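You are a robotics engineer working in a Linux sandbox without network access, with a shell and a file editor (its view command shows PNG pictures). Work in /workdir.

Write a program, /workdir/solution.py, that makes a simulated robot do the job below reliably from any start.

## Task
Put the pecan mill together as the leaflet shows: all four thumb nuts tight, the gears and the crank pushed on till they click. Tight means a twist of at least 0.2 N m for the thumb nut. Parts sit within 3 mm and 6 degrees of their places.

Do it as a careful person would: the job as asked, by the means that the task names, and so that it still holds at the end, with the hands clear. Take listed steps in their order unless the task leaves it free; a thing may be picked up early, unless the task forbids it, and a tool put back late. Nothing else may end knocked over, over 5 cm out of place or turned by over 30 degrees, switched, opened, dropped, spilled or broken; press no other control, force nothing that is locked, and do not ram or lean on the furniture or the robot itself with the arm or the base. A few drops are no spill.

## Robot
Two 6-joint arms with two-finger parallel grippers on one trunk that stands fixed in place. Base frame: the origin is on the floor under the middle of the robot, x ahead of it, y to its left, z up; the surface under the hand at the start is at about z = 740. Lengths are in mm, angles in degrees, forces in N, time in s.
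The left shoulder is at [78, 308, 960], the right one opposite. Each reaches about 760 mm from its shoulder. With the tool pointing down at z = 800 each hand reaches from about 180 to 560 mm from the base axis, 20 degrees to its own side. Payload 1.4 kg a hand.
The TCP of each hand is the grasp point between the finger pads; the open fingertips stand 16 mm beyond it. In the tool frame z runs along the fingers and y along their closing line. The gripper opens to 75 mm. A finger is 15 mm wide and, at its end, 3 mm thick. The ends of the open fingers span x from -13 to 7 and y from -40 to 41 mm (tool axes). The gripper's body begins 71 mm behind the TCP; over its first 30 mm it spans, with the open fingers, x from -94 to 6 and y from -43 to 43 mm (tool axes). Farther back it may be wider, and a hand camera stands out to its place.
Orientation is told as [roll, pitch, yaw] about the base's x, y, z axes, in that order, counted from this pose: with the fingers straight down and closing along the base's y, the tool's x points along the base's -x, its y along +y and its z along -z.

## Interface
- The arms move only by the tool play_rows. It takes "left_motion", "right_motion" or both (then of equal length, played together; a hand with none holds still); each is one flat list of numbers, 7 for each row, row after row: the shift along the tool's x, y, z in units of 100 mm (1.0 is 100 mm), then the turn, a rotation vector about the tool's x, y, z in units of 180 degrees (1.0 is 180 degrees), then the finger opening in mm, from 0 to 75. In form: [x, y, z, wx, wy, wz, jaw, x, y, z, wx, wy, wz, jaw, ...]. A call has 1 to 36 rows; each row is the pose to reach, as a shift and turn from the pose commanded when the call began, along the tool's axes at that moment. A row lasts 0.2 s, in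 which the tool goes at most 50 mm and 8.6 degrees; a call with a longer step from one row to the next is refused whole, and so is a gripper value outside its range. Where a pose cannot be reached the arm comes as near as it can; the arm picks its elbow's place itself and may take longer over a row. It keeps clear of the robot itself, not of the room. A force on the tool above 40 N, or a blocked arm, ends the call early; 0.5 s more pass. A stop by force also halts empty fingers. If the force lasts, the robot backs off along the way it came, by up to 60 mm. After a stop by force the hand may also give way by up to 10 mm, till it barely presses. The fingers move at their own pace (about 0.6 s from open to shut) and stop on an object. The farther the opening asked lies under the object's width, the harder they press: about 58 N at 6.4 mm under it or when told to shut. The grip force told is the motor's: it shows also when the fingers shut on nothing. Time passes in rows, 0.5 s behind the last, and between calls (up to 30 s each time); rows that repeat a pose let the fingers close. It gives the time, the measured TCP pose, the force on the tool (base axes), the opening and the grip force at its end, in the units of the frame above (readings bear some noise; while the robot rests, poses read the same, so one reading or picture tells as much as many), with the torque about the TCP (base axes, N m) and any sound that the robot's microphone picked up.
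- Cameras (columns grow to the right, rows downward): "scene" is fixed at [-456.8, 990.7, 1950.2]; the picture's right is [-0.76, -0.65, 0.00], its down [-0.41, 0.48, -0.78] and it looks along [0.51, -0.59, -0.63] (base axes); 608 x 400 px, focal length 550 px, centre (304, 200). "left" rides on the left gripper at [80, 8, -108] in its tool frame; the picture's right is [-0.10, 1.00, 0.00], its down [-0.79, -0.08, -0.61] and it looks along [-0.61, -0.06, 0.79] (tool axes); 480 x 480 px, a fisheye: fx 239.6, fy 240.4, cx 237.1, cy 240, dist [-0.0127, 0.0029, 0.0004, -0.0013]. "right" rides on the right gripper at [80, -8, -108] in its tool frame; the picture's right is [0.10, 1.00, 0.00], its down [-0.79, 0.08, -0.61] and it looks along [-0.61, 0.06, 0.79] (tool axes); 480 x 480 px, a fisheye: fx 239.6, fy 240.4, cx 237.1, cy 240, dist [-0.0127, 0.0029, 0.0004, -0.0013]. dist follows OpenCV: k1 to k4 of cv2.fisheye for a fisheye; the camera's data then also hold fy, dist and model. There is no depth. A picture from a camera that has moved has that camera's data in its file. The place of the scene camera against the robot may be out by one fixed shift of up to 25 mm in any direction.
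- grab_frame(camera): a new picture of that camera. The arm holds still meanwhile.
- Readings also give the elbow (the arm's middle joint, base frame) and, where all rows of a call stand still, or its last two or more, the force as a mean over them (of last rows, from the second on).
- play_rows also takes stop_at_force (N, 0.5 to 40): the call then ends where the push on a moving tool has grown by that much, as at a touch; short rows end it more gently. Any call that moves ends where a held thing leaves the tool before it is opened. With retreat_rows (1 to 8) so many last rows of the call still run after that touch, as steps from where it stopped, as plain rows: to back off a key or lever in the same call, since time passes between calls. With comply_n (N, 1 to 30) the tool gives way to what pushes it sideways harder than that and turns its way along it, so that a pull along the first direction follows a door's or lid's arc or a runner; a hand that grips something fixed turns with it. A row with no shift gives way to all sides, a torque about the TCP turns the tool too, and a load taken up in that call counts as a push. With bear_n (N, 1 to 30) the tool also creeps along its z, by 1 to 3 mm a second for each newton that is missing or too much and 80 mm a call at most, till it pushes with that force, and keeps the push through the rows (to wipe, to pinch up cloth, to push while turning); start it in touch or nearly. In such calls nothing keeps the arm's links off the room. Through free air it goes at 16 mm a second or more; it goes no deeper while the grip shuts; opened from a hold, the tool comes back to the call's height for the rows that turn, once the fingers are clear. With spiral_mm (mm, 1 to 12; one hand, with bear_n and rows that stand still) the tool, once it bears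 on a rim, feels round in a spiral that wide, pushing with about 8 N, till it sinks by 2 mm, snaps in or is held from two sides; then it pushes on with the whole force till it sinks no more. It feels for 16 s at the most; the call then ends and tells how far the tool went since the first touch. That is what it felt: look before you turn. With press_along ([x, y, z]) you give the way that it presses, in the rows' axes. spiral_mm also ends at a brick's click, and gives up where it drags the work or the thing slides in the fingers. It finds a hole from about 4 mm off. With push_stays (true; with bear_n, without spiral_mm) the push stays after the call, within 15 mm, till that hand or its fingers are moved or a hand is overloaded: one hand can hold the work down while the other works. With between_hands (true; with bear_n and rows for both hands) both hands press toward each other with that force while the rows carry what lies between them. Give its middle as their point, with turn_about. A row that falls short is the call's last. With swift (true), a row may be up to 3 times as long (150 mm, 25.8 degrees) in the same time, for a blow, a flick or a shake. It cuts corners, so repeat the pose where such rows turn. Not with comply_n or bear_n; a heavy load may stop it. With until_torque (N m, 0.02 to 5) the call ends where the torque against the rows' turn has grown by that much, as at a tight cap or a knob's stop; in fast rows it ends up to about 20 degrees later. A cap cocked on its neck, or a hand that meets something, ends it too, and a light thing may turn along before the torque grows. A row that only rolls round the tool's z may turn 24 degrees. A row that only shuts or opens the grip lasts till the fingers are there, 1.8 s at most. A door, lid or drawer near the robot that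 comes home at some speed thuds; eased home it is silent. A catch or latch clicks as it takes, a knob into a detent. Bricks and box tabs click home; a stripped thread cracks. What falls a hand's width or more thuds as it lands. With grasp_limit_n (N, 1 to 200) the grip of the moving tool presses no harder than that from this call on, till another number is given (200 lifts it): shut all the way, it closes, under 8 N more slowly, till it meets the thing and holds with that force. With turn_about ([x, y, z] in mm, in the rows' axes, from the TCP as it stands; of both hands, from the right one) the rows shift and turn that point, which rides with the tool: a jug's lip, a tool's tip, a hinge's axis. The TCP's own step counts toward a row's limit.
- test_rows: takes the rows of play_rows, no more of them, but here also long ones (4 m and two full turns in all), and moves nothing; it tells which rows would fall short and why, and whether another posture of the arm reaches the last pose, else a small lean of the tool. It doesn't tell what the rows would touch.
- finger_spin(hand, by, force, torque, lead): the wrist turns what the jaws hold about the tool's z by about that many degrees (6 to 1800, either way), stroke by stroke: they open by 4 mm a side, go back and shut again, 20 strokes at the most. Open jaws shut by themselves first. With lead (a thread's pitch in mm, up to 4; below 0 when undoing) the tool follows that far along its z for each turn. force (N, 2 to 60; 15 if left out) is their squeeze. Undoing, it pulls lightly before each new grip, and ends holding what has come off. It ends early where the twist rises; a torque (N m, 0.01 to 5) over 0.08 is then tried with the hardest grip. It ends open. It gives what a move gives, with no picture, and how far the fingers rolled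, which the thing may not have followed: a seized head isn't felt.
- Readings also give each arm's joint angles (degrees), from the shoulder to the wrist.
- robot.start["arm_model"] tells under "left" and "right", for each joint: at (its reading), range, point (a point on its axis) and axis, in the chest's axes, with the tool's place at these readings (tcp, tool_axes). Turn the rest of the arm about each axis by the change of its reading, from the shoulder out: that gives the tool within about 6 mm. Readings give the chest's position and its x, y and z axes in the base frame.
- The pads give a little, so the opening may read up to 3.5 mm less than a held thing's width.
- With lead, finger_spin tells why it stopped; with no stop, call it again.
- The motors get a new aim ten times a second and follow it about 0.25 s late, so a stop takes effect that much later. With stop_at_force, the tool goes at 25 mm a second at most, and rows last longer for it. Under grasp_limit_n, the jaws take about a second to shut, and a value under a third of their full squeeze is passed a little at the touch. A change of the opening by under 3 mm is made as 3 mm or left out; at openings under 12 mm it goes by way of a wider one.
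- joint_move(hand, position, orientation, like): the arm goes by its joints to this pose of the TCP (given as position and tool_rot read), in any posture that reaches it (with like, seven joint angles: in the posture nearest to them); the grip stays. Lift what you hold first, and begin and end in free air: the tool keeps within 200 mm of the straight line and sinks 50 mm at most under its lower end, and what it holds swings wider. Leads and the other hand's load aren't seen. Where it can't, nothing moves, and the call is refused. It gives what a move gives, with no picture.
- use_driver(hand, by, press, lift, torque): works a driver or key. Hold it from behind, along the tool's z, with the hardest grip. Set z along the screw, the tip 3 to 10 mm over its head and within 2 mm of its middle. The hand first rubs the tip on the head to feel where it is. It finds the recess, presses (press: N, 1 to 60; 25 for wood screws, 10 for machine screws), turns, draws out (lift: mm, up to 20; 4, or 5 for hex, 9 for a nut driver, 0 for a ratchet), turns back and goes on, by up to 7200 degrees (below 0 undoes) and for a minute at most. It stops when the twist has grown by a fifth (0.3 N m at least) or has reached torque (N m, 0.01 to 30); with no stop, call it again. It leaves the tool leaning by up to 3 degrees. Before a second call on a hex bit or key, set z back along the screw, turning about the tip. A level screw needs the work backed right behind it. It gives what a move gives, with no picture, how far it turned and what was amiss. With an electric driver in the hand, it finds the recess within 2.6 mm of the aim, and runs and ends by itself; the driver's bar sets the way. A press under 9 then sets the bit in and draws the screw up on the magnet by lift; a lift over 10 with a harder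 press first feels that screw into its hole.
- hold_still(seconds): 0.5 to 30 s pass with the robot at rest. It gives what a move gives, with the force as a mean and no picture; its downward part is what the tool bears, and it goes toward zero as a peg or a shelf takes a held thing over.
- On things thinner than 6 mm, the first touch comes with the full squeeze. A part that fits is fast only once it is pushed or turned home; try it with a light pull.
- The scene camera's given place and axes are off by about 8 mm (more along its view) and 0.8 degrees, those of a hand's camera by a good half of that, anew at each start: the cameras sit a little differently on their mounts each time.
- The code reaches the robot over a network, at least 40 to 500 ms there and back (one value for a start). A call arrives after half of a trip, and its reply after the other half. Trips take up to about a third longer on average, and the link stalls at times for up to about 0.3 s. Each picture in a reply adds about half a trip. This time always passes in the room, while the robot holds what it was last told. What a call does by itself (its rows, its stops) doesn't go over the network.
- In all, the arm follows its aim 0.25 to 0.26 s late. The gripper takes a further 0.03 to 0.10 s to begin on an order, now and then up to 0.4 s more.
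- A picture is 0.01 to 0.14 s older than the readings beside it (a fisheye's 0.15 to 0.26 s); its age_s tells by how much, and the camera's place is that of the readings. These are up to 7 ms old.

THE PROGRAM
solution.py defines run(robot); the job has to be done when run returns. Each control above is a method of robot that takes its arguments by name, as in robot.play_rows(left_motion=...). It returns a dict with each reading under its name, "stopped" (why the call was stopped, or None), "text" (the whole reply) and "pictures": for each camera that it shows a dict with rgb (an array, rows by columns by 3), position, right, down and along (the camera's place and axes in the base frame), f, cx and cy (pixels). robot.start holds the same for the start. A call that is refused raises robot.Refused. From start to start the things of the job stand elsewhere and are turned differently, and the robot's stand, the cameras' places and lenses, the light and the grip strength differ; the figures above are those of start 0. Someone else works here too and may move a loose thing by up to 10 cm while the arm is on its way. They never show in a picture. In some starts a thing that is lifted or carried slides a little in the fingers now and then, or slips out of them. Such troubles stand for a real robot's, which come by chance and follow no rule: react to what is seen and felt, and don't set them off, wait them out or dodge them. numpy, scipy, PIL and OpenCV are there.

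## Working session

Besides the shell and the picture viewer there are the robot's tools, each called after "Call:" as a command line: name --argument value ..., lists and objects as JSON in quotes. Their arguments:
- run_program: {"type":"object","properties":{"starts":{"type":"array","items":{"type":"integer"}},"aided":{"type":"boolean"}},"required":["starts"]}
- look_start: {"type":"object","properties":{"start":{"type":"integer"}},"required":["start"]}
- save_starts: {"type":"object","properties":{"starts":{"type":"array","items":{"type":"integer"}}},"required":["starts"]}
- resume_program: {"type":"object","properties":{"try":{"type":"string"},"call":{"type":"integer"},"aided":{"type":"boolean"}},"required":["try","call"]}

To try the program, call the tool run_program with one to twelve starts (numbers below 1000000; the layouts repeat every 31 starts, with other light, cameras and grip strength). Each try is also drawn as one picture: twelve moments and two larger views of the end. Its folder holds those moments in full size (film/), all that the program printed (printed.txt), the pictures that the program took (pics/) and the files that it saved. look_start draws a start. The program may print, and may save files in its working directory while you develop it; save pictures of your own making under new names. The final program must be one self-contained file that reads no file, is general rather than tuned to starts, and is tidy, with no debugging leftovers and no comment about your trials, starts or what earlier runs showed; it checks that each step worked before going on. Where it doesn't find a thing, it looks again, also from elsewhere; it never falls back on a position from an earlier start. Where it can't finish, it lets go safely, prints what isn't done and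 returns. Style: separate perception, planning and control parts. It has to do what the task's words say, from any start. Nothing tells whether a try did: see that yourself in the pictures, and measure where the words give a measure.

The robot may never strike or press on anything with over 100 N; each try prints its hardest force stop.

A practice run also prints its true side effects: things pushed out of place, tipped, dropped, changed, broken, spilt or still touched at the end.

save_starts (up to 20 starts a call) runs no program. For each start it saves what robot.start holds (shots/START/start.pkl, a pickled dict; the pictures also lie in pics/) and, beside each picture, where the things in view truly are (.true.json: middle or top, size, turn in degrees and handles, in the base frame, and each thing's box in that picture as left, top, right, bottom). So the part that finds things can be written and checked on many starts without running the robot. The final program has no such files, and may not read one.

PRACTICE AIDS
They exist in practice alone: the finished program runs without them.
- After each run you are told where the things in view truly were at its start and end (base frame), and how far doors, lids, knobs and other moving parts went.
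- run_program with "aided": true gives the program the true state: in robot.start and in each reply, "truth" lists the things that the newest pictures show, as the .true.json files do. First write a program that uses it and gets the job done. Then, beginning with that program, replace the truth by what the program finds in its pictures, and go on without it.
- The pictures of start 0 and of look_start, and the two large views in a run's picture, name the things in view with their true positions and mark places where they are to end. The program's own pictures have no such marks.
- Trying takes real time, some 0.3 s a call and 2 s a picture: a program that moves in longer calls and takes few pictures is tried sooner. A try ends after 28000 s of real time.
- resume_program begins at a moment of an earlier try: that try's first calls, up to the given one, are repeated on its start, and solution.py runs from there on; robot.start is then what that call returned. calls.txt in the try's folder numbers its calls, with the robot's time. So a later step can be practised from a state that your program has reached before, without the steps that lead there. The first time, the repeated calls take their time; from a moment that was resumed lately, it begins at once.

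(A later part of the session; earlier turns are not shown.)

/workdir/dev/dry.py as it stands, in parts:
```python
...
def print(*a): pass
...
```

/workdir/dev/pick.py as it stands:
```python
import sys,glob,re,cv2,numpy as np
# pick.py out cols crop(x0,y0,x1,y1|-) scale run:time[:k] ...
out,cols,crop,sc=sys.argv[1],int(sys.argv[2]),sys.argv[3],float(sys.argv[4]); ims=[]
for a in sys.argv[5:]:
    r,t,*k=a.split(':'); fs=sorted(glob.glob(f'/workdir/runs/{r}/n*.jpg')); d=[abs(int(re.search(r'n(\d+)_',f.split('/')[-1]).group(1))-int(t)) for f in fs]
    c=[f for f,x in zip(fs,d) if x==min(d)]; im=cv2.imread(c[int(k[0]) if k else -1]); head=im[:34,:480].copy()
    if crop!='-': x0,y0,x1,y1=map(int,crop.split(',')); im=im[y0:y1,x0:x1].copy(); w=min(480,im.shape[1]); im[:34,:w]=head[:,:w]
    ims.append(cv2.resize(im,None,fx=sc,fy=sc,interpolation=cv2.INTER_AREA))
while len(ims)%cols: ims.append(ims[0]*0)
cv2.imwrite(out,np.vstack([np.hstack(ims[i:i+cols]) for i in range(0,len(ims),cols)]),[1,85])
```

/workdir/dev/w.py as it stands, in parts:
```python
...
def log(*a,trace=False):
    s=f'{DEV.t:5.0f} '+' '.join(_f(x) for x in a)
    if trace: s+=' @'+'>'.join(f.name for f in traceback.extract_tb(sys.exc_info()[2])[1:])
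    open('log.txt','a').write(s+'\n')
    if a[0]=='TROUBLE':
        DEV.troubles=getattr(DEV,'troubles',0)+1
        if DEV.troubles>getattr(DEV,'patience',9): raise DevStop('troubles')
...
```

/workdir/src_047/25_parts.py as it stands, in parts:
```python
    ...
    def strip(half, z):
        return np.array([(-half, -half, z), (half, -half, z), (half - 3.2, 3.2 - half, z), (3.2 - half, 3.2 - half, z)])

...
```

```bash
cd /workdir && grep -v "^ *File\|^    " runs/047_start199/log.txt | awk '$1>=2760 && $1<=4240' | grep -v "stroke" | cut -c1-260
```

```text
 2841   hard 0 6.2 0.39 w 25.9 [TRUE [[-73.7 -43.3 163.0] 105 0 [895.0 912.0]]]
 2842   hard 2 6.3 0.47 w 25.9 [TRUE [[-73.7 -43.3 163.0] 91 0 [895.0 912.0]]]
 2849 STEP 17 putting the thumb nut in calls 1100 cpu 240
 2849 take thumb nut [611.0 36.0 740.0] -1 cost 3.9 jaw 40 z [0.4 0.7 -0.6]
 2859   see thumb nut 1.11 [-2.1 -2.6 -1.6 -0.1 0.2 -0.0]
 2861   see thumb nut 0.81 [10.2 5.4 6.2 0.3 -0.1 0.0]
 2867   touch 3.5 -10.4 [-3.4 -3.8] [0.5 0.8 -0.2]
 2868   see again 1.17 [-6.9 -0.8 -0.1]
 2874   shut [1.9 -0.1 1.0 0.0 -0.2 0.0] w 24.0
 2876   held 0.71 SLID [-4.4 -0.7 -2.0 -0.4 -3.7 1.6] w 24.0
 2876 insert thumb nut right z [0.4 0.7 -0.6]
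 2886   held 0.77  [-0.2 -0.1 0.5 0.5 -0.6 -0.3] w 24.0
 2886   mill right 0.76 [0.5 -0.1 -1.2 -0.2 0.6 0.0]
 2892   aside 0.5 0.63 0.81 [-2.6 -0.0 2.4 0.0 0.3 -0.1]
 2900   held 0.81  [0.6 0.0 0.6 0.4 -0.4 -0.5] w 24.0
 2900   mill right 0.75 [1.2 0.7 -1.3 -0.2 0.5 -0.2]
 2902   mouth [73.8 -43.5 186.4] [TRUE [[81.2 -44.0 189.0] 135 8 [918.0 940.0]]]
 2904   in 8.5 7.4 [-0.4 0.1 0.0]
 2906   in -0.6 4.3 [2.4 -0.6 0.0]
 2912   probe 0 5.3 [-0.3 -0.3 1.1]
 2920   probe 3 -7.9 [-11.1 2.6 -12.2]
 2921   in -3 -7.8 [-5.6 2.1 -0.0]
 2928   captive [4.9 6.5] [6.4 1.1] -8.7
 2932   out -3.8
 2933   out -1.9
 2939   mill right 0.75 [1.6 1.7 -0.1 -0.3 0.4 -0.2]
 2939   confirm thumb nut 0.59 [-0.7 17.4 6.6 -1.9 5.8 -0.0] [TRUE [[74.0 44.8 163.0] -142 0 [895.0 912.0]]]
 2950   mill left 0.57 [1.8 3.3 0.2 -0.0 -0.0 0.1]
 2950   confirm thumb nut 0.7 [-4.0 -5.9 2.6 0.2 -5.3 0.0] [TRUE [[74.0 44.8 163.0] -142 0 [895.0 912.0]]]
 2960   mill left 0.68 [3.0 2.1 0.3 0.1 0.3 -0.3]
 2960   confirm thumb nut 0.58 [-2.8 -0.3 6.5 2.8 2.8 0.0] [TRUE [[74.0 44.8 163.0] -142 0 [895.0 912.0]]]
 2962   mill left 0.59 [1.6 2.8 -0.4 0.0 0.1 -0.8]
 2962   confirm thumb nut 0.59 [-2.6 -3.1 7.9 2.4 -0.8 0.0] [TRUE [[74.0 44.8 163.0] -142 0 [895.0 912.0]]]
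 2966   mill left 0.69 [0.6 2.0 2.7 0.5 -0.2 -0.1]
 2966   confirm thumb nut 0.72 [-3.4 6.6 10.1 3.7 -8.9 0.0] [TRUE [[74.0 44.8 163.0] -142 0 [895.0 912.0]]]
 2973   mill left 0.62 [2.5 3.6 -0.8 -0.4 -0.3 -0.0]
 2973   confirm thumb nut 0.38 [-4.5 1.3 -8.3 -1.2 -1.8 0.0] [TRUE [[74.0 44.8 163.0] -142 0 [895.0 912.0]]]
 3002 search 0 3 [] doubtful []
 3042 search 1 9 [] doubtful []
 3141 search 2 27 [] doubtful [724.0 667.0 753.0]
 3173 search 3 33 [] doubtful [724.0 667.0 753.0]
 3173 UNSEEN thumb nut
 3173 STEP 18 tightening the thumb nut calls 1232 cpu 263
 3173 screw right 12 tilt 30
 3185   mill right 0.7 [-0.4 -1.0 0.2 -0.3 0.6 0.3]
 3189   mill right 0.7 [0.8 0.8 -1.3 -0.4 0.5 0.0]
 3434   hard 0 8.1 0.09 w 5.3 [TRUE [[74.0 44.8 163.0] -142 0 [895.0 912.0]]]
 3441   mill right 0.71 [-0.6 -0.6 0.1 -0.2 0.6 0.2]
 3441   confirm thumb nut 0.37 [0.9 -11.2 -2.8 2.3 0.7 -0.0] [TRUE [[74.0 44.8 163.0] -142 0 [895.0 912.0]]]
 3453   mill left 0.68 [3.7 2.8 2.7 0.6 0.2 -0.5]
 3453   confirm thumb nut 0.56 [2.4 -8.5 2.7 2.7 2.4 0.0] [TRUE [[74.0 44.8 163.0] -142 0 [895.0 912.0]]]
 3458   mill left 0.68 [2.3 1.3 0.7 -0.1 0.4 -0.4]
 3458   confirm thumb nut 0.84 [-4.2 2.2 6.6 -6.8 0.8 -0.0] [TRUE [[74.0 44.8 163.0] -142 0 [895.0 912.0]]]
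 3462   mill left 0.57 [2.5 3.0 0.2 -0.3 -0.2 0.1]
 3462   confirm thumb nut 0.5 [2.6 -4.2 -13.6 1.8 -0.1 0.0] [TRUE [[74.0 44.8 163.0] -142 0 [895.0 912.0]]]
 3470   mill left 0.7 [0.0 2.1 2.1 -0.0 0.3 -0.1]
 3470   confirm thumb nut 0.46 [0.4 -11.0 -0.9 0.9 0.2 0.0] [TRUE [[74.0 44.8 163.0] -142 0 [895.0 912.0]]]
 3475   mill left 0.64 [0.9 1.6 -0.5 0.1 0.1 -0.3]
 3475   confirm thumb nut 0.45 [5.4 3.8 13.9 0.5 2.6 0.0] [TRUE [[74.0 44.8 163.0] -142 0 [895.0 912.0]]]
 3475 TROUBLE the thumb nut is not where it was @screw_down
 3501 search 0 3 [] doubtful []
 3539 search 1 9 [] doubtful []
 3614 search 2 24 [] doubtful [720.0 687.0 753.0]
 3635   inspect 0 [[[466.9 -713.2 743.5] [0.5 -5.7 8.2] 0.9]] [[[527.0 7.0 903.0] 111.0 0] [[486.0 174.0 903.0] -16.0 0] [[570.0 148.0 903.0] -8.0 0]]
 3635 search 3 27 [[thumb nut [467.0 -713.0 743.0] 0.9]] doubtful []
 3635 take thumb nut [467.0 -713.0 743.0] -1 cost 2.1 jaw 40 z [0.1 -0.7 -0.7]
 3648   see thumb nut 0.56 [9.9 -0.1 -0.8 0.0 -0.7 0.8]
 3648 TROUBLE the thumb nut is not where it was @screw_down>put_in>fetch>take>venture>close_in
 3664 search 0 3 [] doubtful [246.0 -485.0 753.0]
 3716 search 1 12 [] doubtful []
 3814 search 2 30 [] doubtful [734.0 681.0 753.0]
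 3851   inspect 0 [[[737.7 680.1 743.5] [-5.5 -1.7 8.2] 0.85]] [[[527.0 7.0 903.0] 111.0 0] [[486.0 174.0 903.0] -16.0 0] [[570.0 148.0 903.0] -8.0 0]]
 3851 search 3 36 [[thumb nut [738.0 680.0 743.0] 0.85]] doubtful []
 3851 TROUBLE the thumb nut is not where it was @screw_down>put_in>fetch>make_way
 3872 search 0 3 [] doubtful []
 3899 search 1 9 [] doubtful [721.0 678.0 753.0]
 3992 search 2 27 [] doubtful [737.0 680.0 744.0]
 4008 search 3 30 [] doubtful [737.0 680.0 744.0]
 4107 search 0 18 [] doubtful [734.0 681.0 753.0]
 4148 search 1 24 [] doubtful [727.0 670.0 753.0]
 4195 search 2 30 [] doubtful [728.0 671.0 753.0]
 4237 search 3 36 [] doubtful [728.0 671.0 753.0]
 4237 TROUBLE the thumb nut is not to be found @screw_down>put_in>fetch
```

View /workdir/runs/047_start199/film.png

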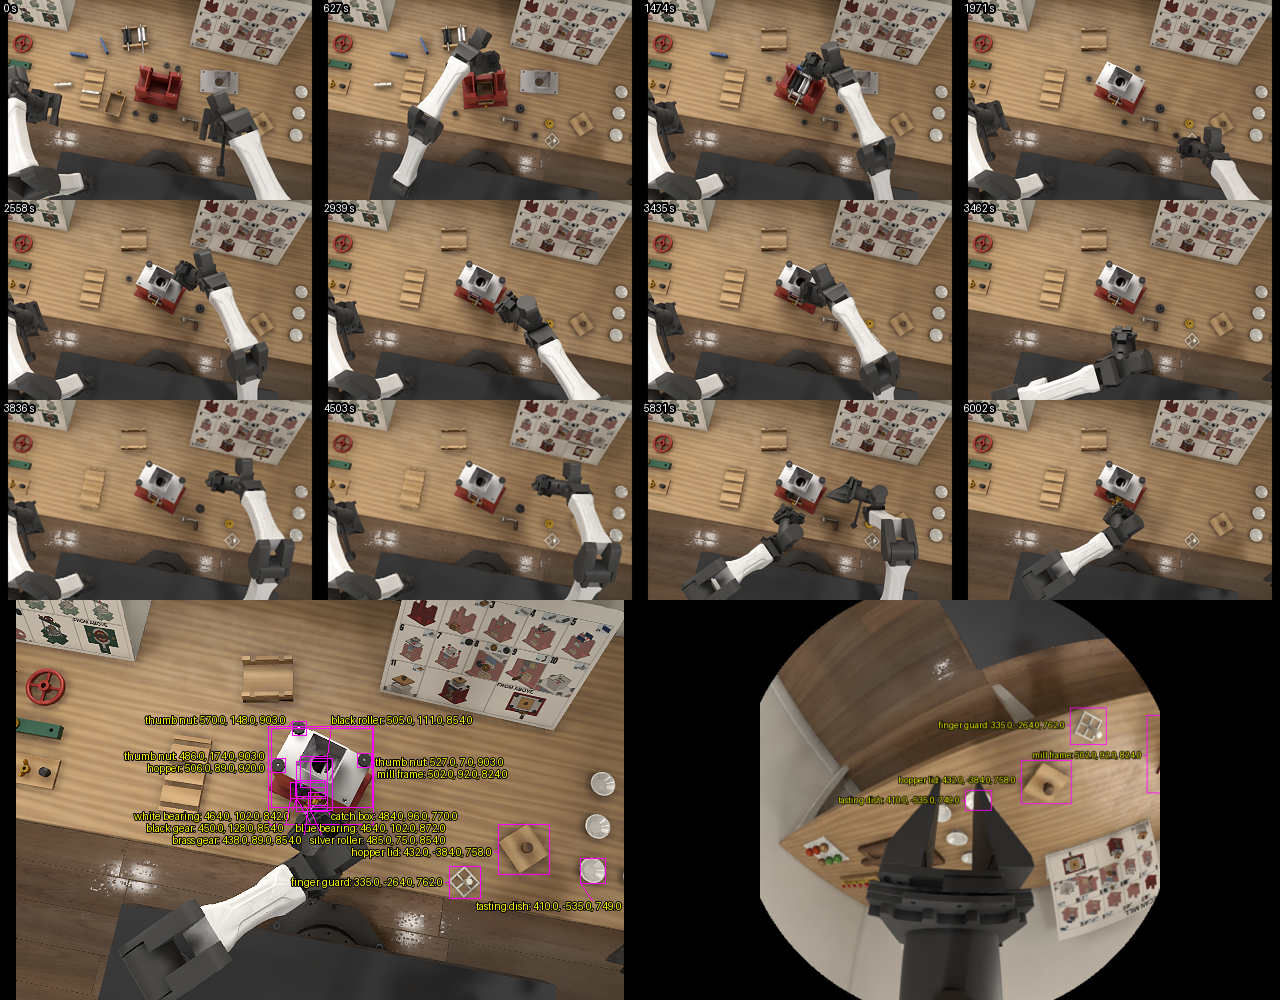

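```bash
cd /workdir && ls runs/047_start199/n28[5-9]* runs/047_start199/n290*; python3 dev/pick.py v/a.jpg 4 - 0.8 047_start199:2859 047_start199:2861 047_start199:2868 047_start199:2876 047_start199:2886 047_start199:2892:0 047_start199:2892:1 047_start199:2900; cat src/44_sights.py
```

```text
runs/047_start199/n2859_183.jpg
runs/047_start199/n2861_184.jpg
runs/047_start199/n2868_185.jpg
runs/047_start199/n2876_186.jpg
runs/047_start199/n2886_187.jpg
runs/047_start199/n2892_188.jpg
runs/047_start199/n2892_189.jpg
runs/047_start199/n2900_190.jpg
# ---------------------------------------------------------------- perception: taking stock, and close looks

def take_stock(views, wanted, bench, calibration, around=None, reach=220, mark=1.0):
    """Looks for so many parts of each kind, all over the bench or round a spot, on which a poorer match than the mark will do.

    Returns the finds, and the spots at which something nearly matched.
    """
    def passes(find):
        if Part(find.kind, find.place, bench.tried[find.kind]).strikes > 4:
            return find.score > 1
        return find.score > (0.85 if around is not None and np.linalg.norm(find.place[:2, 3] - around[:2]) < 12 else mark)

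    things = [thing for thing in bench.things() if thing[0] is not CRADLE or not set(ROLLERS) & set(wanted)] + [(CHEST, np.eye(4))]
    window = () if around is None else (around[:2] - reach, around[:2] + reach)
    votes, found, doubtful = PaintVotes(views, [things[0], things[-1]], *window), [], []
    for kind, count in wanted.items():
        finds = find_parts(kind, count, kind in bench.handled, votes, views, things, calibration)
        sure = [find for find in finds if passes(find)]
        found, things = found + sure, things + [(kind.shape, find.place) for find in sure]
        doubtful += [find.place[:3, 3] for find in finds if not passes(find)]
    return found, doubtful


def settle(finds, calibration):
    """Calibrates the arms on found parts as well, and gives the places that follow."""
    marks = [Landmark(find.place, find.kind.lift) for find in finds]
    for mark, find in zip(marks, finds):
        for view, fit in find.sightings:
            if fit.score > 0.45:
                calibration.add(view, mark, fit)
    calibration.solve(3)
    return [mark.place for mark in marks]


def least_seen(views, bench, count, around=None):
    """The free spots within reach, or round a spot, that the pictures show the worst."""
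    grid, things = bench_grid(CELL, TABLE + 10)[:, :, 0], bench.things() + [(CHEST, np.eye(4))]
    seen = 0.0
    for view in views:
        points = apply(inv(view.camera), grid)
        seen = seen + view.sample(view.project(points), np.uint8(sight_lines(view, things))) / np.linalg.norm(points, axis=-1) ** 4
    near = np.min([np.linalg.norm(CELLS - arm_base(side)[:2], axis=-1) for side in SIGNS], axis=0) < 750
    near &= around is None or np.linalg.norm(CELLS - around[:2], axis=-1) < 170
    taken = np.any([footprint(thing) for thing in things[:-1]], axis=0)
    free = near & (distance_transform_edt(~bench.top) < 120 / CELL) & (distance_transform_edt(~taken) > 12 / CELL)
    seen = np.where(free & (bench.clutter[0][0].depth(grid.reshape(-1, 3) + 40 * Z).reshape(free.shape) > 0), seen, np.inf)
    for _ in range(count):
        spot = grid[np.unravel_index(seen.argmin(), seen.shape)]
        seen = np.where(np.linalg.norm(grid - spot, axis=-1) < 130, np.inf, seen)
        yield spot


def sight_part(view, kind, place, things, doubt):
    """Where a part is, near a place, by one picture from close by; and how well it matches: above 1 is a match."""
    screens = screens_for(view, near_things(things, place[:3, 3]))
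    fit = search_shape(view, kind.shape, inv(view.camera) @ place, doubt, screens, 24)
    score = (fit.score + 0.3 * paint_match(view, kind.shape, fit.place, screens)) / kind.pass_mark
    note(view, f"{kind.name} {score:.2f} {fit.count}", (kind.shape, fit.place, screens))  #D
    return merge(place, doubt, [(view.camera @ fit.place, fit_noise(fit))]), score


def sight_held(view, kind, tool, doubt, usual):
    """The hand's pose in the axes of the part that it holds, its match, and whether the part has slid in the fingers.

    The doubt says how far the given pose may be out along the camera's line of sight, and in its lean.
    """
    def doubts(across, along, lean):
        carry = adjoint(tool @ spin(Y, -36))
        return carry @ spread(across, 0.5, along, 1.5, lean, 1.5) @ carry.T

    guess, screens = inv(tool @ view.arm.mount), [view.hand]
    reaches, doubt = ((4, 3, 2), 0.25) if kind.small else ((10, 6, 3, 2), min(doubt, 1))
    best = kept = fit_shape(view, kind.shape, guess, doubts(2, 1.4 * doubt, 3 * doubt), screens, reaches)
    for angle in (0, 12, -12, 24, -24, 36, -36)[:1 if kind.small else 7] if kept.score < 0.85 * usual else ():
        turned = inv(view.arm.mount) @ spin(Y, angle) @ inv(tool)
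        slid = search_shape(view, kind.shape, turned, doubts(6, 0.5, 1) if kind.small else doubts(6, 6, 6), screens, 20)
        step = pose_step(view.arm.mount @ kept.place @ inv(view.arm.mount @ slid.place))
        if abs(step[1]) < 3 and np.linalg.norm(step[[0, 2, 4]]) > 3:
            shown = edge_extent(view, kind.shape, slid.place, screens) / edge_extent(view, kind.shape, kept.place, screens)
            handicap = 0.08 + abs(angle) / 600 + max(0, np.hypot(step[0], step[2]) - 10) / 50
            best = max(best, slid._replace(score=slid.score * min(1, shown / 0.85) - handicap), key=lambda fit: fit.score)
    seen = inv(view.arm.mount @ best.place)
    return seen, best.score, best is not kept and bool(np.linalg.norm(pose_step(inv(tool) @ seen)[[0, 2, 4]]) > 3)


def sight_grip(view, kind, grip, tool, fingers, things):
    """The pose of another hand, which stands at a tool pose, in the axes of the part that it holds; and its match."""
    doubt = adjoint(grip) @ (spread(4, 2, 4, 1, 1, 1) if kind.small else spread(5, 1, 5, 1.5, 5, 1.5)) @ adjoint(grip).T
    seen, match = max((sight_part(view, kind, tool @ spin(Y, angle) @ inv(grip), things + [(fingers, tool)], doubt)
                       for angle in (0, 7, -7, 14, -14)[:1 if kind.small else 5]), key=lambda sight: sight[1])
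    return inv(seen) @ tool, match


FRAME_WITH_HOPPER = Shape(frame_pieces() + [piece.moved(shift(z=TOP)) for piece in hopper_pieces()], 4.0)


def sight_mill(view, bench, calibration, held=(), sideways=3.0, yaw=1.0):
    """Where the mill stands by one picture from close by, and how well it matches."""
    shape = FRAME_WITH_HOPPER if HOPPER_SEAT in bench.seated else FRAME
    screens = screens_for(view, near_things(bench.things(HOPPER_SEAT)[1:], bench.mill[:3, 3]) + list(held))
    guess, doubt = inv(view.camera) @ bench.mill, calibration.doubt(view, bench.mill) + bench_doubt(bench.mill, sideways, 0.5, yaw)
    fit = fit_shape(view, shape, guess, doubt, screens, (8, 5, 3, 2, 2))
    for angle in (0, -4 * yaw, 4 * yaw):
        if fit.score < 0.55:
            start = likely_shifts(view, shape, guess @ spin(Z, angle), screens, 36, 1)[0][0]
            fit = max(fit, fit_shape(view, shape, guess, 4 * doubt, screens, (10, 6, 3, 2, 2), start), key=lambda f: f.score)
    note(view, f"mill {fit.score:.2f} {fit.count}", (shape, fit.place, screens), *[(s, inv(view.camera) @ p, [view.hand]) for s, p in held])  #D
    return view.camera @ fit.place, fit.score
```

View /workdir/v/a.jpg

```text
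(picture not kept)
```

```bash
cd /workdir && cat > /tmp/s.py <<'E'
import re,glob,numpy as np
rows=[]
for f in sorted(glob.glob('runs/04[3-7]*/log.txt')):
    L=[l.rstrip() for l in open(f) if re.match(r' *\d+ ',l)]
    for i in range(len(L)-3):
        a=re.match(r' *(\d+)   see (?!again)(.*) ([\d.]+) \[(.*)\]',L[i]); b=re.match(r' *(\d+)   see (?!again)(.*) ([\d.]+) \[(.*)\]',L[i+1])
        if a and b:
            s=np.array(b[4].split(),float); d=np.linalg.norm(s[:3])
            rows.append(d)
            if d>5.5: print(f[5:17],b[1],b[2],a[3],b[3],s[:3],'|',' / '.join(x[6:70].strip() for x in L[i+2:i+5]))
print(len(rows),np.percentile(rows,[50,90,99]))
E
python3 /tmp/s.py; echo; grep -h -B3 -A6 "   out " runs/04[3-7]*/log.txt | grep "captive\|   out \|confirm\|TROUBLE" | cut -c1-150 | head -90
```

```text
043_start144 1629 thumb nut 1.05 0.72 [10.6  5.2  2.9] | TROUBLE the thumb nut lies a little elsewhere @put_in>fetch>take / take thumb nut [571.0 -71.0 743.0] -1 cost 2.0 jaw 40 z [0.4 0.7 / see thumb nut 1.1 [-10.4 -9.2 -2.4 -0.0 0.2 -0.1]
043_start152 769 silver roller 1.18 1.52 [-1.1 -6.9  1.3] | missed [-2.6 3.5 -10.3 -1.1 0.1 0.2] / TROUBLE the fingers have missed the silver roller @put_in>fetch> / take silver roller [470.0 152.0 767.0] -1 cost 2.0 jaw 75.0 z [0
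044_start155 3697 brass gear 0.88 0.83 [-3.3 -5.4  4.7] | touch 11.5 2.6 [-2.6 -0.2] [0.2 0.8 -0.5] / see again 0.83 [0.2 0.3 -0.0] / shut [1.2 -0.5 -0.4 0.3 0.3 0.5] w 37.8
044_start158 4596 thumb nut 0.9 0.59 [-10.1  -5.5  -3.9] | TROUBLE the thumb nut is not where it was @put_in>fetch>take>clo / search 0 3 [] doubtful [621.0 570.0 753.0 593.0 844.0 743.0] / search 1 12 [] doubtful [632.0 719.0 753.0 602.0 851.0 753.0]
044_start165 1300 thumb nut 1.07 0.79 [  3.2 -11.4   5.1] | TROUBLE the thumb nut lies a little elsewhere @put_in>fetch>take / take thumb nut [316.0 -235.0 748.0] 1 cost 2.2 jaw 40 z [0.2 -0. / see thumb nut 1.03 [-1.3 13.1 -1.7 0.1 0.3 -0.3]
045_start172 2748 thumb nut 0.98 0.68 [-5.2 -6.6 -3.8] | TROUBLE the thumb nut lies a little elsewhere @put_in>fetch>take / take thumb nut [393.0 749.0 745.0] 1 cost 2.6 jaw 40 z [0.1 0.6 / see thumb nut 1.07 [7.5 -1.1 1.0 0.7 -2.2 3.1]
045_start172 2824 thumb nut 0.61 0.74 [-9.3 -2.8 -3.6] | touch -1.5 1.0 [-2.5 -2.3] [0.8 0.5 -0.4] / see again 0.74 [-0.1 -0.0 0.0] / shut [-0.4 -0.8 -0.5 -0.1 0.1 0.3] w 0.0
045_start172 2860 thumb nut 0.95 0.97 [-2.  -5.4 -3.9] | touch 0.5 0.1 [-1.4 -3.2] [0.5 0.7 -0.5] / see again 0.95 [0.1 0.2 0.0] / shut [0.9 -0.3 -0.1 0.1 0.3 0.1] w 0.0
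045_start172 2888 thumb nut 0.99 0.69 [-4.5 -6.6 -3.8] | TROUBLE the thumb nut lies a little elsewhere @screw_down>put_in / take thumb nut [415.0 750.0 747.0] 1 cost 2.6 jaw 40 z [-0.0 0.6 / see thumb nut 1.09 [8.1 -1.8 0.6 0.8 -1.9 2.8]
045_start172 2894 thumb nut 1.09 0.71 [-0.1 -5.7 -2.8] | touch 5.5 -1.8 [-1.0 -3.3] [-0.0 0.9 -0.4] / see again 0.65 [2.1 0.2 0.0] / shut [-0.4 -0.2 0.2 0.1 -0.2 -0.2] w 0.0
045_start175 616 catch box 0.55 0.4 [-4.4 -2.2  7. ] | TROUBLE the catch box is not where it was @put_in>fetch>regrasp> / hand over catch box to grip 3.2 / held 0.61  [1.8 -0.5 1.6 2.9 -3.8 -1.5] w 16.4
045_start177 267 catch box 1.25 1.07 [ 4.1  5.6 -1.2] | shut [1.0 0.1 0.1 -0.1 0.1 -0.1] w 3.2 / held 0.62  [1.4 -1.3 -2.3 2.2 0.5 0.4] w 3.2 / lay catch box [532.0 84.0 740.0]
045_start177 3128 finger guard 1.55 1.53 [-0.4 -6.5  1.6] | shut [1.5 0.3 -0.5 -0.1 0.5 0.2] w 12.8 / held 0.76  [0.6 0.0 0.8 -0.4 0.3 -0.7] w 12.8 / insert finger guard left z [0.4 0.2 -0.9]
046_start184 1691 thumb nut 1.02 0.65 [11.1 -8.1  8. ] | TROUBLE the thumb nut lies a little elsewhere @put_in>fetch>take / take thumb nut [337.0 -319.0 751.0] 1 cost 2.8 jaw 40 z [0.4 -0. / see thumb nut 1.09 [-8.5 11.3 -4.7 0.7 0.3 -0.1]
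047_start192 2246 thumb nut 1.08 1.05 [-21.9  -8.3  -3.9] | TROUBLE the thumb nut lies a little elsewhere @put_in>fetch>take / take thumb nut [539.0 -212.0 740.0] -1 cost 2.3 jaw 40 z [0.4 0. / see thumb nut 1.08 [19.2 1.2 1.8 0.1 -0.3 0.0]
047_start196 586 black roller 1.14 1.19 [ 4.7  3.9 -0.2] | shut [1.4 0.6 -0.5 -0.2 0.3 -0.1] w 35.3 / held 0.58  [-0.6 0.2 -0.5 0.5 -0.8 0.4] w 35.3 / hand over black roller to grip 65
047_start198 2225 thumb nut 1.15 1.03 [-4.8 -2.  -3.2] | TROUBLE the thumb nut lies a little elsewhere @put_in>fetch>take / take thumb nut [639.0 -1.0 740.0] -1 cost 2.6 jaw 40 z [0.7 0.2 / see thumb nut 1.13 [0.2 2.0 -1.1 -0.1 0.2 0.0]
047_start199 1198 silver roller 0.7 0.54 [-13.2  -1.2   0.3] | TROUBLE the silver roller lies a little elsewhere @put_in>fetch> / take silver roller [733.0 248.0 765.0] 1 cost 8.5 jaw 50 z [0.8 / see silver roller 0.52 [4.5 0.8 1.7 0.2 -0.0 0.6]
047_start199 2861 thumb nut 1.11 0.81 [10.2  5.4  6.2] | touch 3.5 -10.4 [-3.4 -3.8] [0.5 0.8 -0.2] / see again 1.17 [-6.9 -0.8 -0.1] / shut [1.9 -0.1 1.0 0.0 -0.2 0.0] w 24.0
1616 [1.5362257  3.22877602 6.3152681 ]

 2327   out 42.6
 3729   captive [1.5 6.8] [6.5 -3.6] -0.2
 3733   out 7.0
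 3735   out 14.3
 1705   captive [9.9 1.4] [-0.9 6.2] -9.4
 1708   out -2.3
 1710   out 3.6
 1711   out 9.1
 1712   out 13.1
 2867   captive [8.7 2.1] [6.4 5.9] 0.5
 2870   out 10.9
 2872   out 18.2
  554   out 24.4
  556   out 33.5
  558   out 47.4
  560   out 59.7
  562   out 70.9
  649   out 25.5
  651   out 37.6
  653   out 46.5
  654   out 58.3
  656   out 68.9
  746   out 29.6
  748   out 39.8
  750   out 50.7
  752   out 62.5
  754   out 75.2
  755 TROUBLE the white bearing does not go in @put_in>insert
 1016   out 26.8
 1017   out 35.1
 1019   out 44.7
 1021   out 53.9
 1022   out 63.8
 1024   out 72.2
 1107   out 25.7
 1109   out 32.7
 1110   out 39.9
 1112   out 47.1
 1113   out 56.0
 1115   out 63.5
 1117   out 67.5
 1197   out 26.1
 1198   out 33.6
 1200   out 42.0
 1202   out 50.9
 1204   out 60.4
 1205   out 69.9
 1207 TROUBLE the white bearing does not go in @put_in>insert
 1368   out 29.0
 1370   out 36.6
 1372   out 46.2
 1373   out 55.1
 1375   out 65.0
 1463   out 30.9
 1465   out 41.9
 1467   out 51.7
 1469   out 63.2
 1471   out 67.4
 1558   out 28.5
 1559   out 36.5
 1561   out 46.2
 1563   out 55.4
 1565   out 63.8
 1566   out 71.0
 1568 TROUBLE the white bearing does not go in @put_in>insert
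 2185   out 26.2
 2187   out 33.5
 2189   out 40.9
 2264   out 25.4
 2266   out 34.3
 2268   out 42.5
 2343   out 25.5
 2345   out 33.2
 2347   out 41.8
 2349 TROUBLE the blue bearing does not go in @put_in>insert
 1610   out 20.6
 1612   out 28.4
 1614   out 35.6
 1616   out 42.8
 1707   out 19.8
 1709   out 27.6
 1711   out 35.3
 1713   out 42.9
 1799   out 19.8
 1801   out 27.1
 1803   out 34.0
 1805   out 43.0
 1807 TROUBLE the blue bearing does not go in @put_in>insert
 4047   out 7.0
 4049   out 19.1
```

```bash
cd /workdir && cat > /tmp/s.py <<'E'
import re,glob,numpy as np
for f in sorted(glob.glob('runs/0[34]*/log.txt')):
    L=[l.rstrip() for l in open(f) if re.match(r' *\d+ ',l)]
    for i in range(len(L)-4):
        if '   out ' in L[i] and '   out ' not in L[i+1] and ('confirm' in L[i+2] or 'braces' in L[i+1] or 'holds against' in L[i+1]):
            j=i
            while ' insert ' not in L[j]: j-=1
            print(f[5:17],L[j][:50]); print('\n'.join('     '+x[:170] for x in L[max(j,i-5):i+4]))
E
python3 /tmp/s.py | head -150
```

```text
041_start133   828 insert silver roller right z [0.0 0.3 -1.0]
       994   probe 0 7.5 [-1.8 -5.3 -1.0]
      1003   probe 3 6.9 [-0.5 -5.6 -1.2]
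      1010   probe -3 7.3 [-0.8 -5.3 -0.9]
      1019   probe 6 7.2 [-0.4 -4.8 -0.9]
      1027   probe 0 7.3 [-1.2 -6.0 -1.0]
      1029   out 8.2
      1034   mill right 0.62 [0.1 0.6 0.3 0.1 0.4 0.0]
      1034   confirm silver roller 1.0 [0.1 -0.9 -0.4 -0.9 -0.0 -1.4] [TRUE [[17.9 -21.1 121.0] 176 85 [830.0 892.0]]]
      1034 STEP 8 putting the blue bearing in calls 489 cpu 75
041_start136   756 insert white bearing left z [-0.0 -0.5 -0.9]
       812   probe -3 53.2 [3.7 -1.1 -0.6]
       820   probe 6 54.0 [-6.3 1.3 0.2]
       828   probe 0 54.1 [-0.7 0.8 0.3]
       836   probe -6 53.7 [6.9 0.0 -0.1]
       838   out 59.3
       839   out 60.7
       843   mill left 0.62 [-4.5 -6.1 0.0 -0.3 -0.6 0.1]
       843   confirm white bearing 0.96 [4.3 -0.2 10.9 -0.5 -0.2 -1.4] [TRUE [[8.0 45.0 128.0] 179 52 [830.0 907.0]]]
       847   mill left 0.67 [0.5 -0.8 0.4 0.1 -0.3 -0.1]
041_start136  1348 insert silver roller left z [-0.0 -0.7 -0.8]
      1457   probe 6 24.9 [-16.0 -7.8 -15.0]
      1461   in 16.9 8.1 [4.2 -5.3 -3.8]
      1463   in 0.1 6.3 [4.5 -5.0 -4.0]
      1472   probe 0 6.1 [4.4 -5.0 -4.3]
      1473   out 8.9
      1474   out 9.6
      1480   mill left 0.6 [-4.4 4.2 0.5 -0.1 -0.7 0.6]
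      1480   confirm silver roller 0.64 [-1.5 -0.2 -0.9 2.8 -0.0 -0.6] [TRUE [[19.0 -14.0 110.0] 2 78 [815.0 884.0]]]
      1480 STEP 8 putting the blue bearing in calls 616 cpu 110
041_start136  3742 insert black gear left z [0.9 0.1 -0.5]
      3831   STOP right at [47.1 44.5 53.9 49.6 83.7 -30.9] rows [47.5 45.8 55.8 51.5 82.4 -30.5] [48.9 49.9 57.8 60.9 79.0 -29.0] [right hand out of reach, approached as far 
      3832   STOP left at [45.4 14.6 139.1 -20.6 134.3 -2.4] rows [46.0 14.3 139.3 -19.7 135.2 -1.9] [45.4 14.5 139.1 -20.8 134.4 -2.4] [left hand out of reach, approached as 
      3839   press 8 False [20.4 -8.1 22.6] [-8.7 7.0 -7.9] [0.2 -0.3 -0.0]
      3841   press 12 False [24.6 -9.4 26.2] [-8.7 6.9 -9.3] [2.5 -0.6 0.5]
      3842   STOP left at [43.0 14.6 137.1 -29.3 133.3 -3.1] rows [44.1 14.1 135.7 -31.2 133.7 -2.7] [43.9 13.9 135.0 -33.5 133.5 -2.7] [left hand out of reach, approached as 
      3854   out -63.7
      3859   mill left 0.59 [6.4 7.5 0.4 0.2 -0.8 1.6]
      3859   confirm black gear 0.0 [-0.0 0.0 -0.0 0.0 0.0 0.0] [TRUE [[-18.3 -67.6 120.0] -126 79 [836.0 883.0]]]
      3865   mill left 0.84 [-2.3 4.1 2.7 0.8 -0.3 1.2]
041_start139  2603 insert thumb nut right z [0.6 0.6 -0.6]
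      2662   probe 0 3.0 [2.2 -3.5 0.8]
      2669   probe -6 0.9 [6.7 0.2 -1.3]
      2676   captive [7.5 1.1] [-2.9 6.0] -2.4
      2680   out 7.4
      2681   out 12.1
      2682   out 13.6
      2688   mill right 0.64 [2.5 -4.1 0.9 -0.2 0.5 0.1]
      2688   confirm thumb nut 0.37 [0.4 1.9 4.0 -3.8 0.9 -0.0] [TRUE [[158.3 239.3 8.0] 161 0 [740.0 757.0]]]
      2700   mill left 0.72 [1.4 -3.9 0.2 -0.2 0.2 -0.1]
047_start199  2876 insert thumb nut right z [0.4 0.7 -0.6]
      2912   probe 0 5.3 [-0.3 -0.3 1.1]
      2920   probe 3 -7.9 [-11.1 2.6 -12.2]
      2921   in -3 -7.8 [-5.6 2.1 -0.0]
      2928   captive [4.9 6.5] [6.4 1.1] -8.7
      2932   out -3.8
      2933   out -1.9
      2939   mill right 0.75 [1.6 1.7 -0.1 -0.3 0.4 -0.2]
      2939   confirm thumb nut 0.59 [-0.7 17.4 6.6 -1.9 5.8 -0.0] [TRUE [[74.0 44.8 163.0] -142 0 [895.0 912.0]]]
      2950   mill left 0.57 [1.8 3.3 0.2 -0.0 -0.0 0.1]
```

```bash
cd /workdir && grep -v "^ *File\|^    " runs/047_start202/log.txt | awk '$1>=1200 && $1<=3680' | grep -v "stroke\|   mill \|   see\|   held\|   in " | cut -c1-200 | awk '!/  drag/ || NR%4==0' | head -150
```

```text
 1208   confirm blue bearing 1.46 [-0.1 0.6 0.3 1.2 0.8 -0.5] [TRUE [[0.2 -43.3 132.0] -1 0 [855.0 889.0]]]
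 1208 STEP 10 putting the hopper in calls 522 cpu 84
 1208 take hopper [535.0 -186.0 740.0] -1 cost 0.7 jaw 17.2 z [0.6 -0.2 -0.8]
 1225   shut [1.8 -0.7 -0.2 0.0 0.5 -0.4] w 2.7
 1228 insert hopper right z [0.3 0.6 -0.8]
 1245   mouth [-0.4 1.6 206.1] [TRUE [[0.4 2.3 206.0] -180 0 [915.0 976.0]]]
 1258   confirm hopper 1.48 [-0.2 -0.1 0.1 -0.2 0.2 -0.0] [TRUE [[-0.1 0.1 180.0] -180 0 [890.0 950.0]]]
 1258 STEP 11 putting the thumb nut in calls 548 cpu 86
 1258 take thumb nut [543.0 -357.0 740.0] -1 cost 2.6 jaw 40 z [0.5 -0.6 -0.6]
 1275   touch 3.5 0.8 [-2.3 0.7] [0.7 -0.7 -0.2]
 1280   shut [0.3 -0.4 0.4 0.0 0.1 0.3] w 24.3
 1283 insert thumb nut right z [0.0 0.8 -0.6]
 1304   mouth [-74.5 44.4 187.0] [TRUE [[-73.1 44.7 189.0] 81 2 [919.0 938.0]]]
 1318   captive [1.0 1.1] [1.7 2.4] -2.0
 1326   confirm thumb nut 1.06 [-0.1 -0.4 -1.5 -0.6 -0.7 0.0] [TRUE [[-73.4 45.7 169.0] 83 0 [901.0 918.0]]]
 1326 STEP 12 tightening the thumb nut calls 583 cpu 87
 1332 screw left 4 tilt 20
 1687   hard 0 6.0 0.28 w 24.1 [TRUE [[-74.1 44.5 163.0] 64 0 [895.0 912.0]]]
 1691   hard 0 6.1 0.33 w 23.9 [TRUE [[-74.1 44.5 163.0] 61 0 [895.0 912.0]]]
 1695   hard 0 6.1 0.31 w 23.9 [TRUE [[-74.1 44.5 163.0] 61 0 [895.0 912.0]]]
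 1699   hard 0 6.2 0.25 w 23.9 [TRUE [[-74.1 44.5 163.0] 61 0 [895.0 912.0]]]
 1706   confirm thumb nut 1.11 [0.9 0.4 -1.1 0.7 -0.6 0.0] [TRUE [[-74.1 44.5 163.0] 61 0 [895.0 912.0]]]
 1706 TROUBLE the thumb nut does not come tight @screw_down
 1709 screw left 4 tilt 20
 1733   hard 0 5.6 0.32 w 23.9 [TRUE [[-74.1 44.5 163.0] 60 0 [895.0 912.0]]]
 1737   hard 0 5.6 0.35 w 23.9 [TRUE [[-74.1 44.5 163.0] 60 0 [895.0 912.0]]]
 1741   hard 0 5.7 0.23 w 23.9 [TRUE [[-74.1 44.5 163.0] 59 0 [895.0 912.0]]]
 1745   hard 0 5.7 0.29 w 23.9 [TRUE [[-74.1 44.5 163.0] 59 0 [895.0 912.0]]]
 1752   confirm thumb nut 1.09 [1.0 0.4 -1.3 0.6 -0.6 0.0] [TRUE [[-74.1 44.5 163.0] 59 0 [895.0 912.0]]]
 1752 TROUBLE the thumb nut does not come tight @screw_down
 1755 shove [420.0 125.0] 165 6 []
 1755 shove [435.0 100.0] -135 11 []
 1755 shove [495.0 125.0] -105 17 []
 1755 shove [465.0 50.0] -120 13 [thumb nut]
 1755 take thumb nut [406.0 -54.0 740.0] -1 cost 1.6 jaw 40 z [0.1 0.6 -0.8]
 1810   touch 4.0 1.7 [-1.3 -2.0] [0.1 0.9 -0.4]
 1818   shut [0.6 0.8 -0.3 0.0 0.2 0.5] w 25.5
 1820 lay thumb nut [316.0 -108.0 740.0]
 1828   down [-1.0 0.2 1.6 0.1 -0.0 -0.3]
 1835 shove [390.0 0.0] -180 5 [brass gear]
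 1835 take brass gear [336.0 -55.0 740.0] -1 cost 1.3 jaw 34 z [0.3 0.4 -0.9]
 1857   touch 1.0 3.3 [-2.0 -2.1] [0.4 0.8 -0.5]
 1862   shut [0.4 0.0 0.6 -0.3 -0.2 -0.2] w 19.8
 1865 lay brass gear [412.0 -192.0 740.0]
 1879   down [-1.1 -1.1 1.6 -0.2 0.2 0.2]
 1886 shove [390.0 -25.0] 150 7 [black gear]
 1886 take black gear [411.0 -112.0 740.0] -1 cost 1.2 jaw 34 z [0.2 0.2 -0.9]
 1908   touch 1.5 2.4 [-2.3 -1.7] [0.5 0.6 -0.7]
 1916   shut [0.3 -0.4 0.2 0.4 0.1 0.3] w 19.6
 1918 lay black gear [484.0 -204.0 740.0]
 1926   down [-0.5 0.2 0.7 -0.0 0.1 -0.1]
 1932 shove [420.0 0.0] -135 10 []
 1932 shove [480.0 175.0] -120 17 []
 1932 shove [375.0 -75.0] -180 9 [crank thumb nut]
 1932 take crank [295.0 -140.0 751.0] -1 cost 5.4 jaw 35 z [0.2 0.5 -0.8]
 1970   shut [1.3 -0.1 0.9 0.2 0.3 0.1] w 21.1
 1972 lay crank [554.0 -143.0 751.0]
 1982   down [0.2 0.8 0.7 -0.2 0.6 -0.2]
 1988 take thumb nut [316.0 -108.0 740.0] -1 cost 1.4 jaw 40 z [0.0 -0.0 -1.0]
 2002   touch 5.5 3.1 [-2.1 -0.5] [0.4 -0.3 -0.9]
 2008   shut [-0.5 0.3 -0.5 -0.2 -0.2 -0.0] w 25.3
 2010 lay thumb nut [340.0 -192.0 740.0]
 2020   down [1.8 0.2 0.8 0.2 -0.3 0.2]
 2026 shove [495.0 75.0] -90 17 []
 2026 shove [420.0 100.0] 30 18 []
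 2026 shove [420.0 25.0] -45 18 []
 2026 shove [390.0 25.0] 0 19 [brass gear]
 2026 take brass gear [412.0 -192.0 740.0] -1 cost 1.2 jaw 34 z [0.3 -0.2 -0.9]
 2066   touch 1.5 2.8 [-1.5 0.3] [0.7 -0.3 -0.7]
 2072   shut [-0.1 -0.0 -0.5 0.0 -0.1 0.2] w 19.8
 2074 lay brass gear [484.0 -132.0 740.0]
 2083   down [-1.1 -0.4 1.2 -0.2 0.2 0.0]
 2089 shove [390.0 50.0] 165 2 []
 2089 shove [390.0 0.0] -180 5 []
 2089 shove [420.0 125.0] 165 6 []
 2089 TROUBLE the mill does not come to its place @recover>stand_mill
 2122 screw left 4 tilt 20
 2150   hard 0 5.6 0.28 w 23.9 [TRUE [[-74.1 44.5 163.0] 59 0 [895.0 912.0]]]
 2154   hard 0 5.6 0.23 w 23.9 [TRUE [[-74.1 44.5 163.0] 58 0 [895.0 912.0]]]
 2158   hard 0 5.7 0.19 w 23.9 [TRUE [[-74.1 44.5 163.0] 58 0 [895.0 912.0]]]
 2162   hard 0 5.7 0.18 w 23.9 [TRUE [[-74.1 44.5 163.0] 58 0 [895.0 912.0]]]
 2169   confirm thumb nut 1.13 [1.0 0.6 -1.3 0.6 -0.5 0.0] [TRUE [[-74.1 44.5 163.0] 58 0 [895.0 912.0]]]
 2169 TROUBLE the thumb nut does not come tight @screw_down
 2172 screw left 4 tilt 20
 2202   hard 0 5.7 0.24 w 23.9 [TRUE [[-74.3 45.4 163.0] 58 0 [895.0 912.0]]]
 2206   hard 0 5.7 0.23 w 23.9 [TRUE [[-74.3 45.4 163.0] 57 0 [895.0 912.0]]]
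 2210   hard 0 5.8 0.14 w 23.9 [TRUE [[-74.3 45.4 163.0] 57 0 [895.0 912.0]]]
 2214   hard 0 5.8 0.18 w 23.9 [TRUE [[-74.3 45.4 163.0] 57 0 [895.0 912.0]]]
 2221   confirm thumb nut 1.11 [0.9 0.4 -1.2 0.6 -0.5 0.0] [TRUE [[-74.3 45.4 163.0] 57 0 [895.0 912.0]]]
 2221 TROUBLE the thumb nut does not come tight @screw_down
 2224 shove [420.0 -125.0] -45 25 [black gear crank thumb nut brass gear]
 2224 take black gear [484.0 -204.0 740.0] -1 cost 1.2 jaw 34 z [0.4 -0.3 -0.9]
 2254   touch 1.0 2.2 [-1.1 0.2] [0.8 -0.4 -0.5]
 2260   shut [0.0 -0.9 0.6 0.1 -0.1 0.3] w 19.6
 2262 lay black gear [532.0 -240.0 740.0]
 2273   down [-0.5 2.2 -0.0 0.4 0.1 -0.2]
 2279 take crank [554.0 -143.0 751.0] -1 cost 2.8 jaw 35 z [0.1 0.7 -0.7]
 2288   shut [0.8 -0.1 -0.8 0.1 0.4 0.2] w 20.9
 2291 lay crank [590.0 -143.0 751.0]
 2299   down [-0.3 -0.2 1.1 -0.2 -0.0 -0.0]
 2305 take thumb nut [340.0 -192.0 740.0] -1 cost 1.4 jaw 40 z [0.0 -0.0 -1.0]
 2320   touch 5.5 2.8 [-0.9 -0.0] [0.3 -0.4 -0.9]
 2325   shut [-0.9 -0.1 1.3 -0.0 -0.2 0.2] w 25.3
 2328 lay thumb nut [472.0 -276.0 740.0]
 2338   down [0.0 0.6 1.2 -0.1 0.1 -0.1]
 2344 take brass gear [484.0 -132.0 740.0] -1 cost 1.3 jaw 34 z [0.5 -0.0 -0.9]
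 2357   touch 3.0 2.4 [-2.0 -0.5] [0.8 0.1 -0.5]
 2364   shut [-0.7 0.3 0.1 -0.4 -0.1 -0.4] w 19.8
 2366 lay brass gear [604.0 -240.0 740.0]
 2376   down [-3.3 1.2 0.1 0.3 0.6 0.1]
 2382 shove [375.0 -100.0] -180 10 []
 2382 shove [420.0 -150.0] -15 30 [finger guard thumb nut]
 2382 take finger guard [426.0 -345.0 740.0] -1 cost 0.3 jaw 27.6 z [0.3 -0.4 -0.9]
 2411   shut [1.4 -0.2 0.8 -0.1 0.0 -0.0] w 12.9
 2413 lay finger guard [532.0 -336.0 740.0]
 2423   down [0.7 0.8 -0.4 0.2 -0.1 0.2]
 2429 take thumb nut [379.0 -260.0 740.0] -1 cost 1.4 jaw 40 z [-0.0 0.0 -1.0]
 2443   touch 5.5 2.4 [-0.7 -0.2] [0.2 -0.5 -0.9]
 2448   shut [-0.4 0.2 0.3 -0.2 -0.2 0.0] w 25.6
 2451 lay thumb nut [460.0 -324.0 740.0]
 2460   down [-2.2 -0.1 0.0 -0.3 0.3 0.2]
 2466 shove [420.0 -200.0] -45 29 [thumb nut black gear thumb nut]
 2466 take thumb nut [460.0 -324.0 740.0] -1 cost 1.5 jaw 40 z [-0.0 -0.0 -1.0]
 2489   touch 5.5 2.3 [-1.5 -1.2] [0.1 -0.5 -0.9]
 2495   shut [1.0 -0.4 1.0 0.1 0.4 0.1] w 23.9
 2497 lay thumb nut [532.0 -144.0 740.0]
 2512   down [0.4 1.4 -0.1 0.3 -0.2 0.4]
 2519 take black gear [532.0 -240.0 740.0] -1 cost 1.3 jaw 34 z [0.5 -0.0 -0.9]
 2538   touch 3.0 2.3 [2.7 -1.8] [0.8 0.1 -0.5]
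 2547   shut [0.5 -0.6 -0.4 -0.4 0.3 -0.3] w 18.2
 2549 lay black gear [592.0 -300.0 740.0]
 2559   down [-0.3 0.2 2.6 -0.1 -0.2 0.1]
 2565 take thumb nut [472.0 -276.0 740.0] -1 cost 1.5 jaw 40 z [0.0 -0.0 -1.0]
 2580   touch 5.5 2.0 [0.3 -1.2] [0.2 -0.5 -0.9]
 2586   shut [0.7 -0.1 -0.6 -0.2 0.2 -0.3] w 25.3
 2588 lay thumb nut [544.0 -264.0 740.0]
 2596   down [0.9 -0.8 -0.5 -0.1 0.0 -0.1]
 2602 shove [435.0 -225.0] -15 33 [thumb nut thumb nut]
 2602 take thumb nut [544.0 -264.0 740.0] -1 cost 1.6 jaw 40 z [0.5 -0.0 -0.9]
 2631   touch 4.5 1.2 [-3.0 -0.4] [0.9 0.1 -0.5]
 2642   shut [-1.3 0.7 -0.1 -0.4 -0.1 -0.3] w 25.3
 2645 lay thumb nut [556.0 -48.0 740.0]
 2654   down [-1.2 -0.3 -0.8 0.1 0.2 -0.3]
 2660 take thumb nut [395.0 -424.0 740.0] -1 cost 1.5 jaw 40 z [0.2 -0.1 -1.0]
 2676   touch 5.0 2.8 [-1.9 0.6] [0.6 -0.2 -0.8]
 2682   shut [-0.9 0.9 -1.2 -0.2 -0.0 0.2] w 25.6
 2684 lay thumb nut [484.0 -396.0 740.0]
 2692   down [0.3 -0.2 0.3 0.1 -0.0 -0.1]
 2698 take crank [590.0 -143.0 751.0] -1 cost 4.8 jaw 35 z [0.1 0.6 -0.8]
 2712   shut [0.0 0.3 -0.8 -0.2 -0.3 0.4] w 20.9
```

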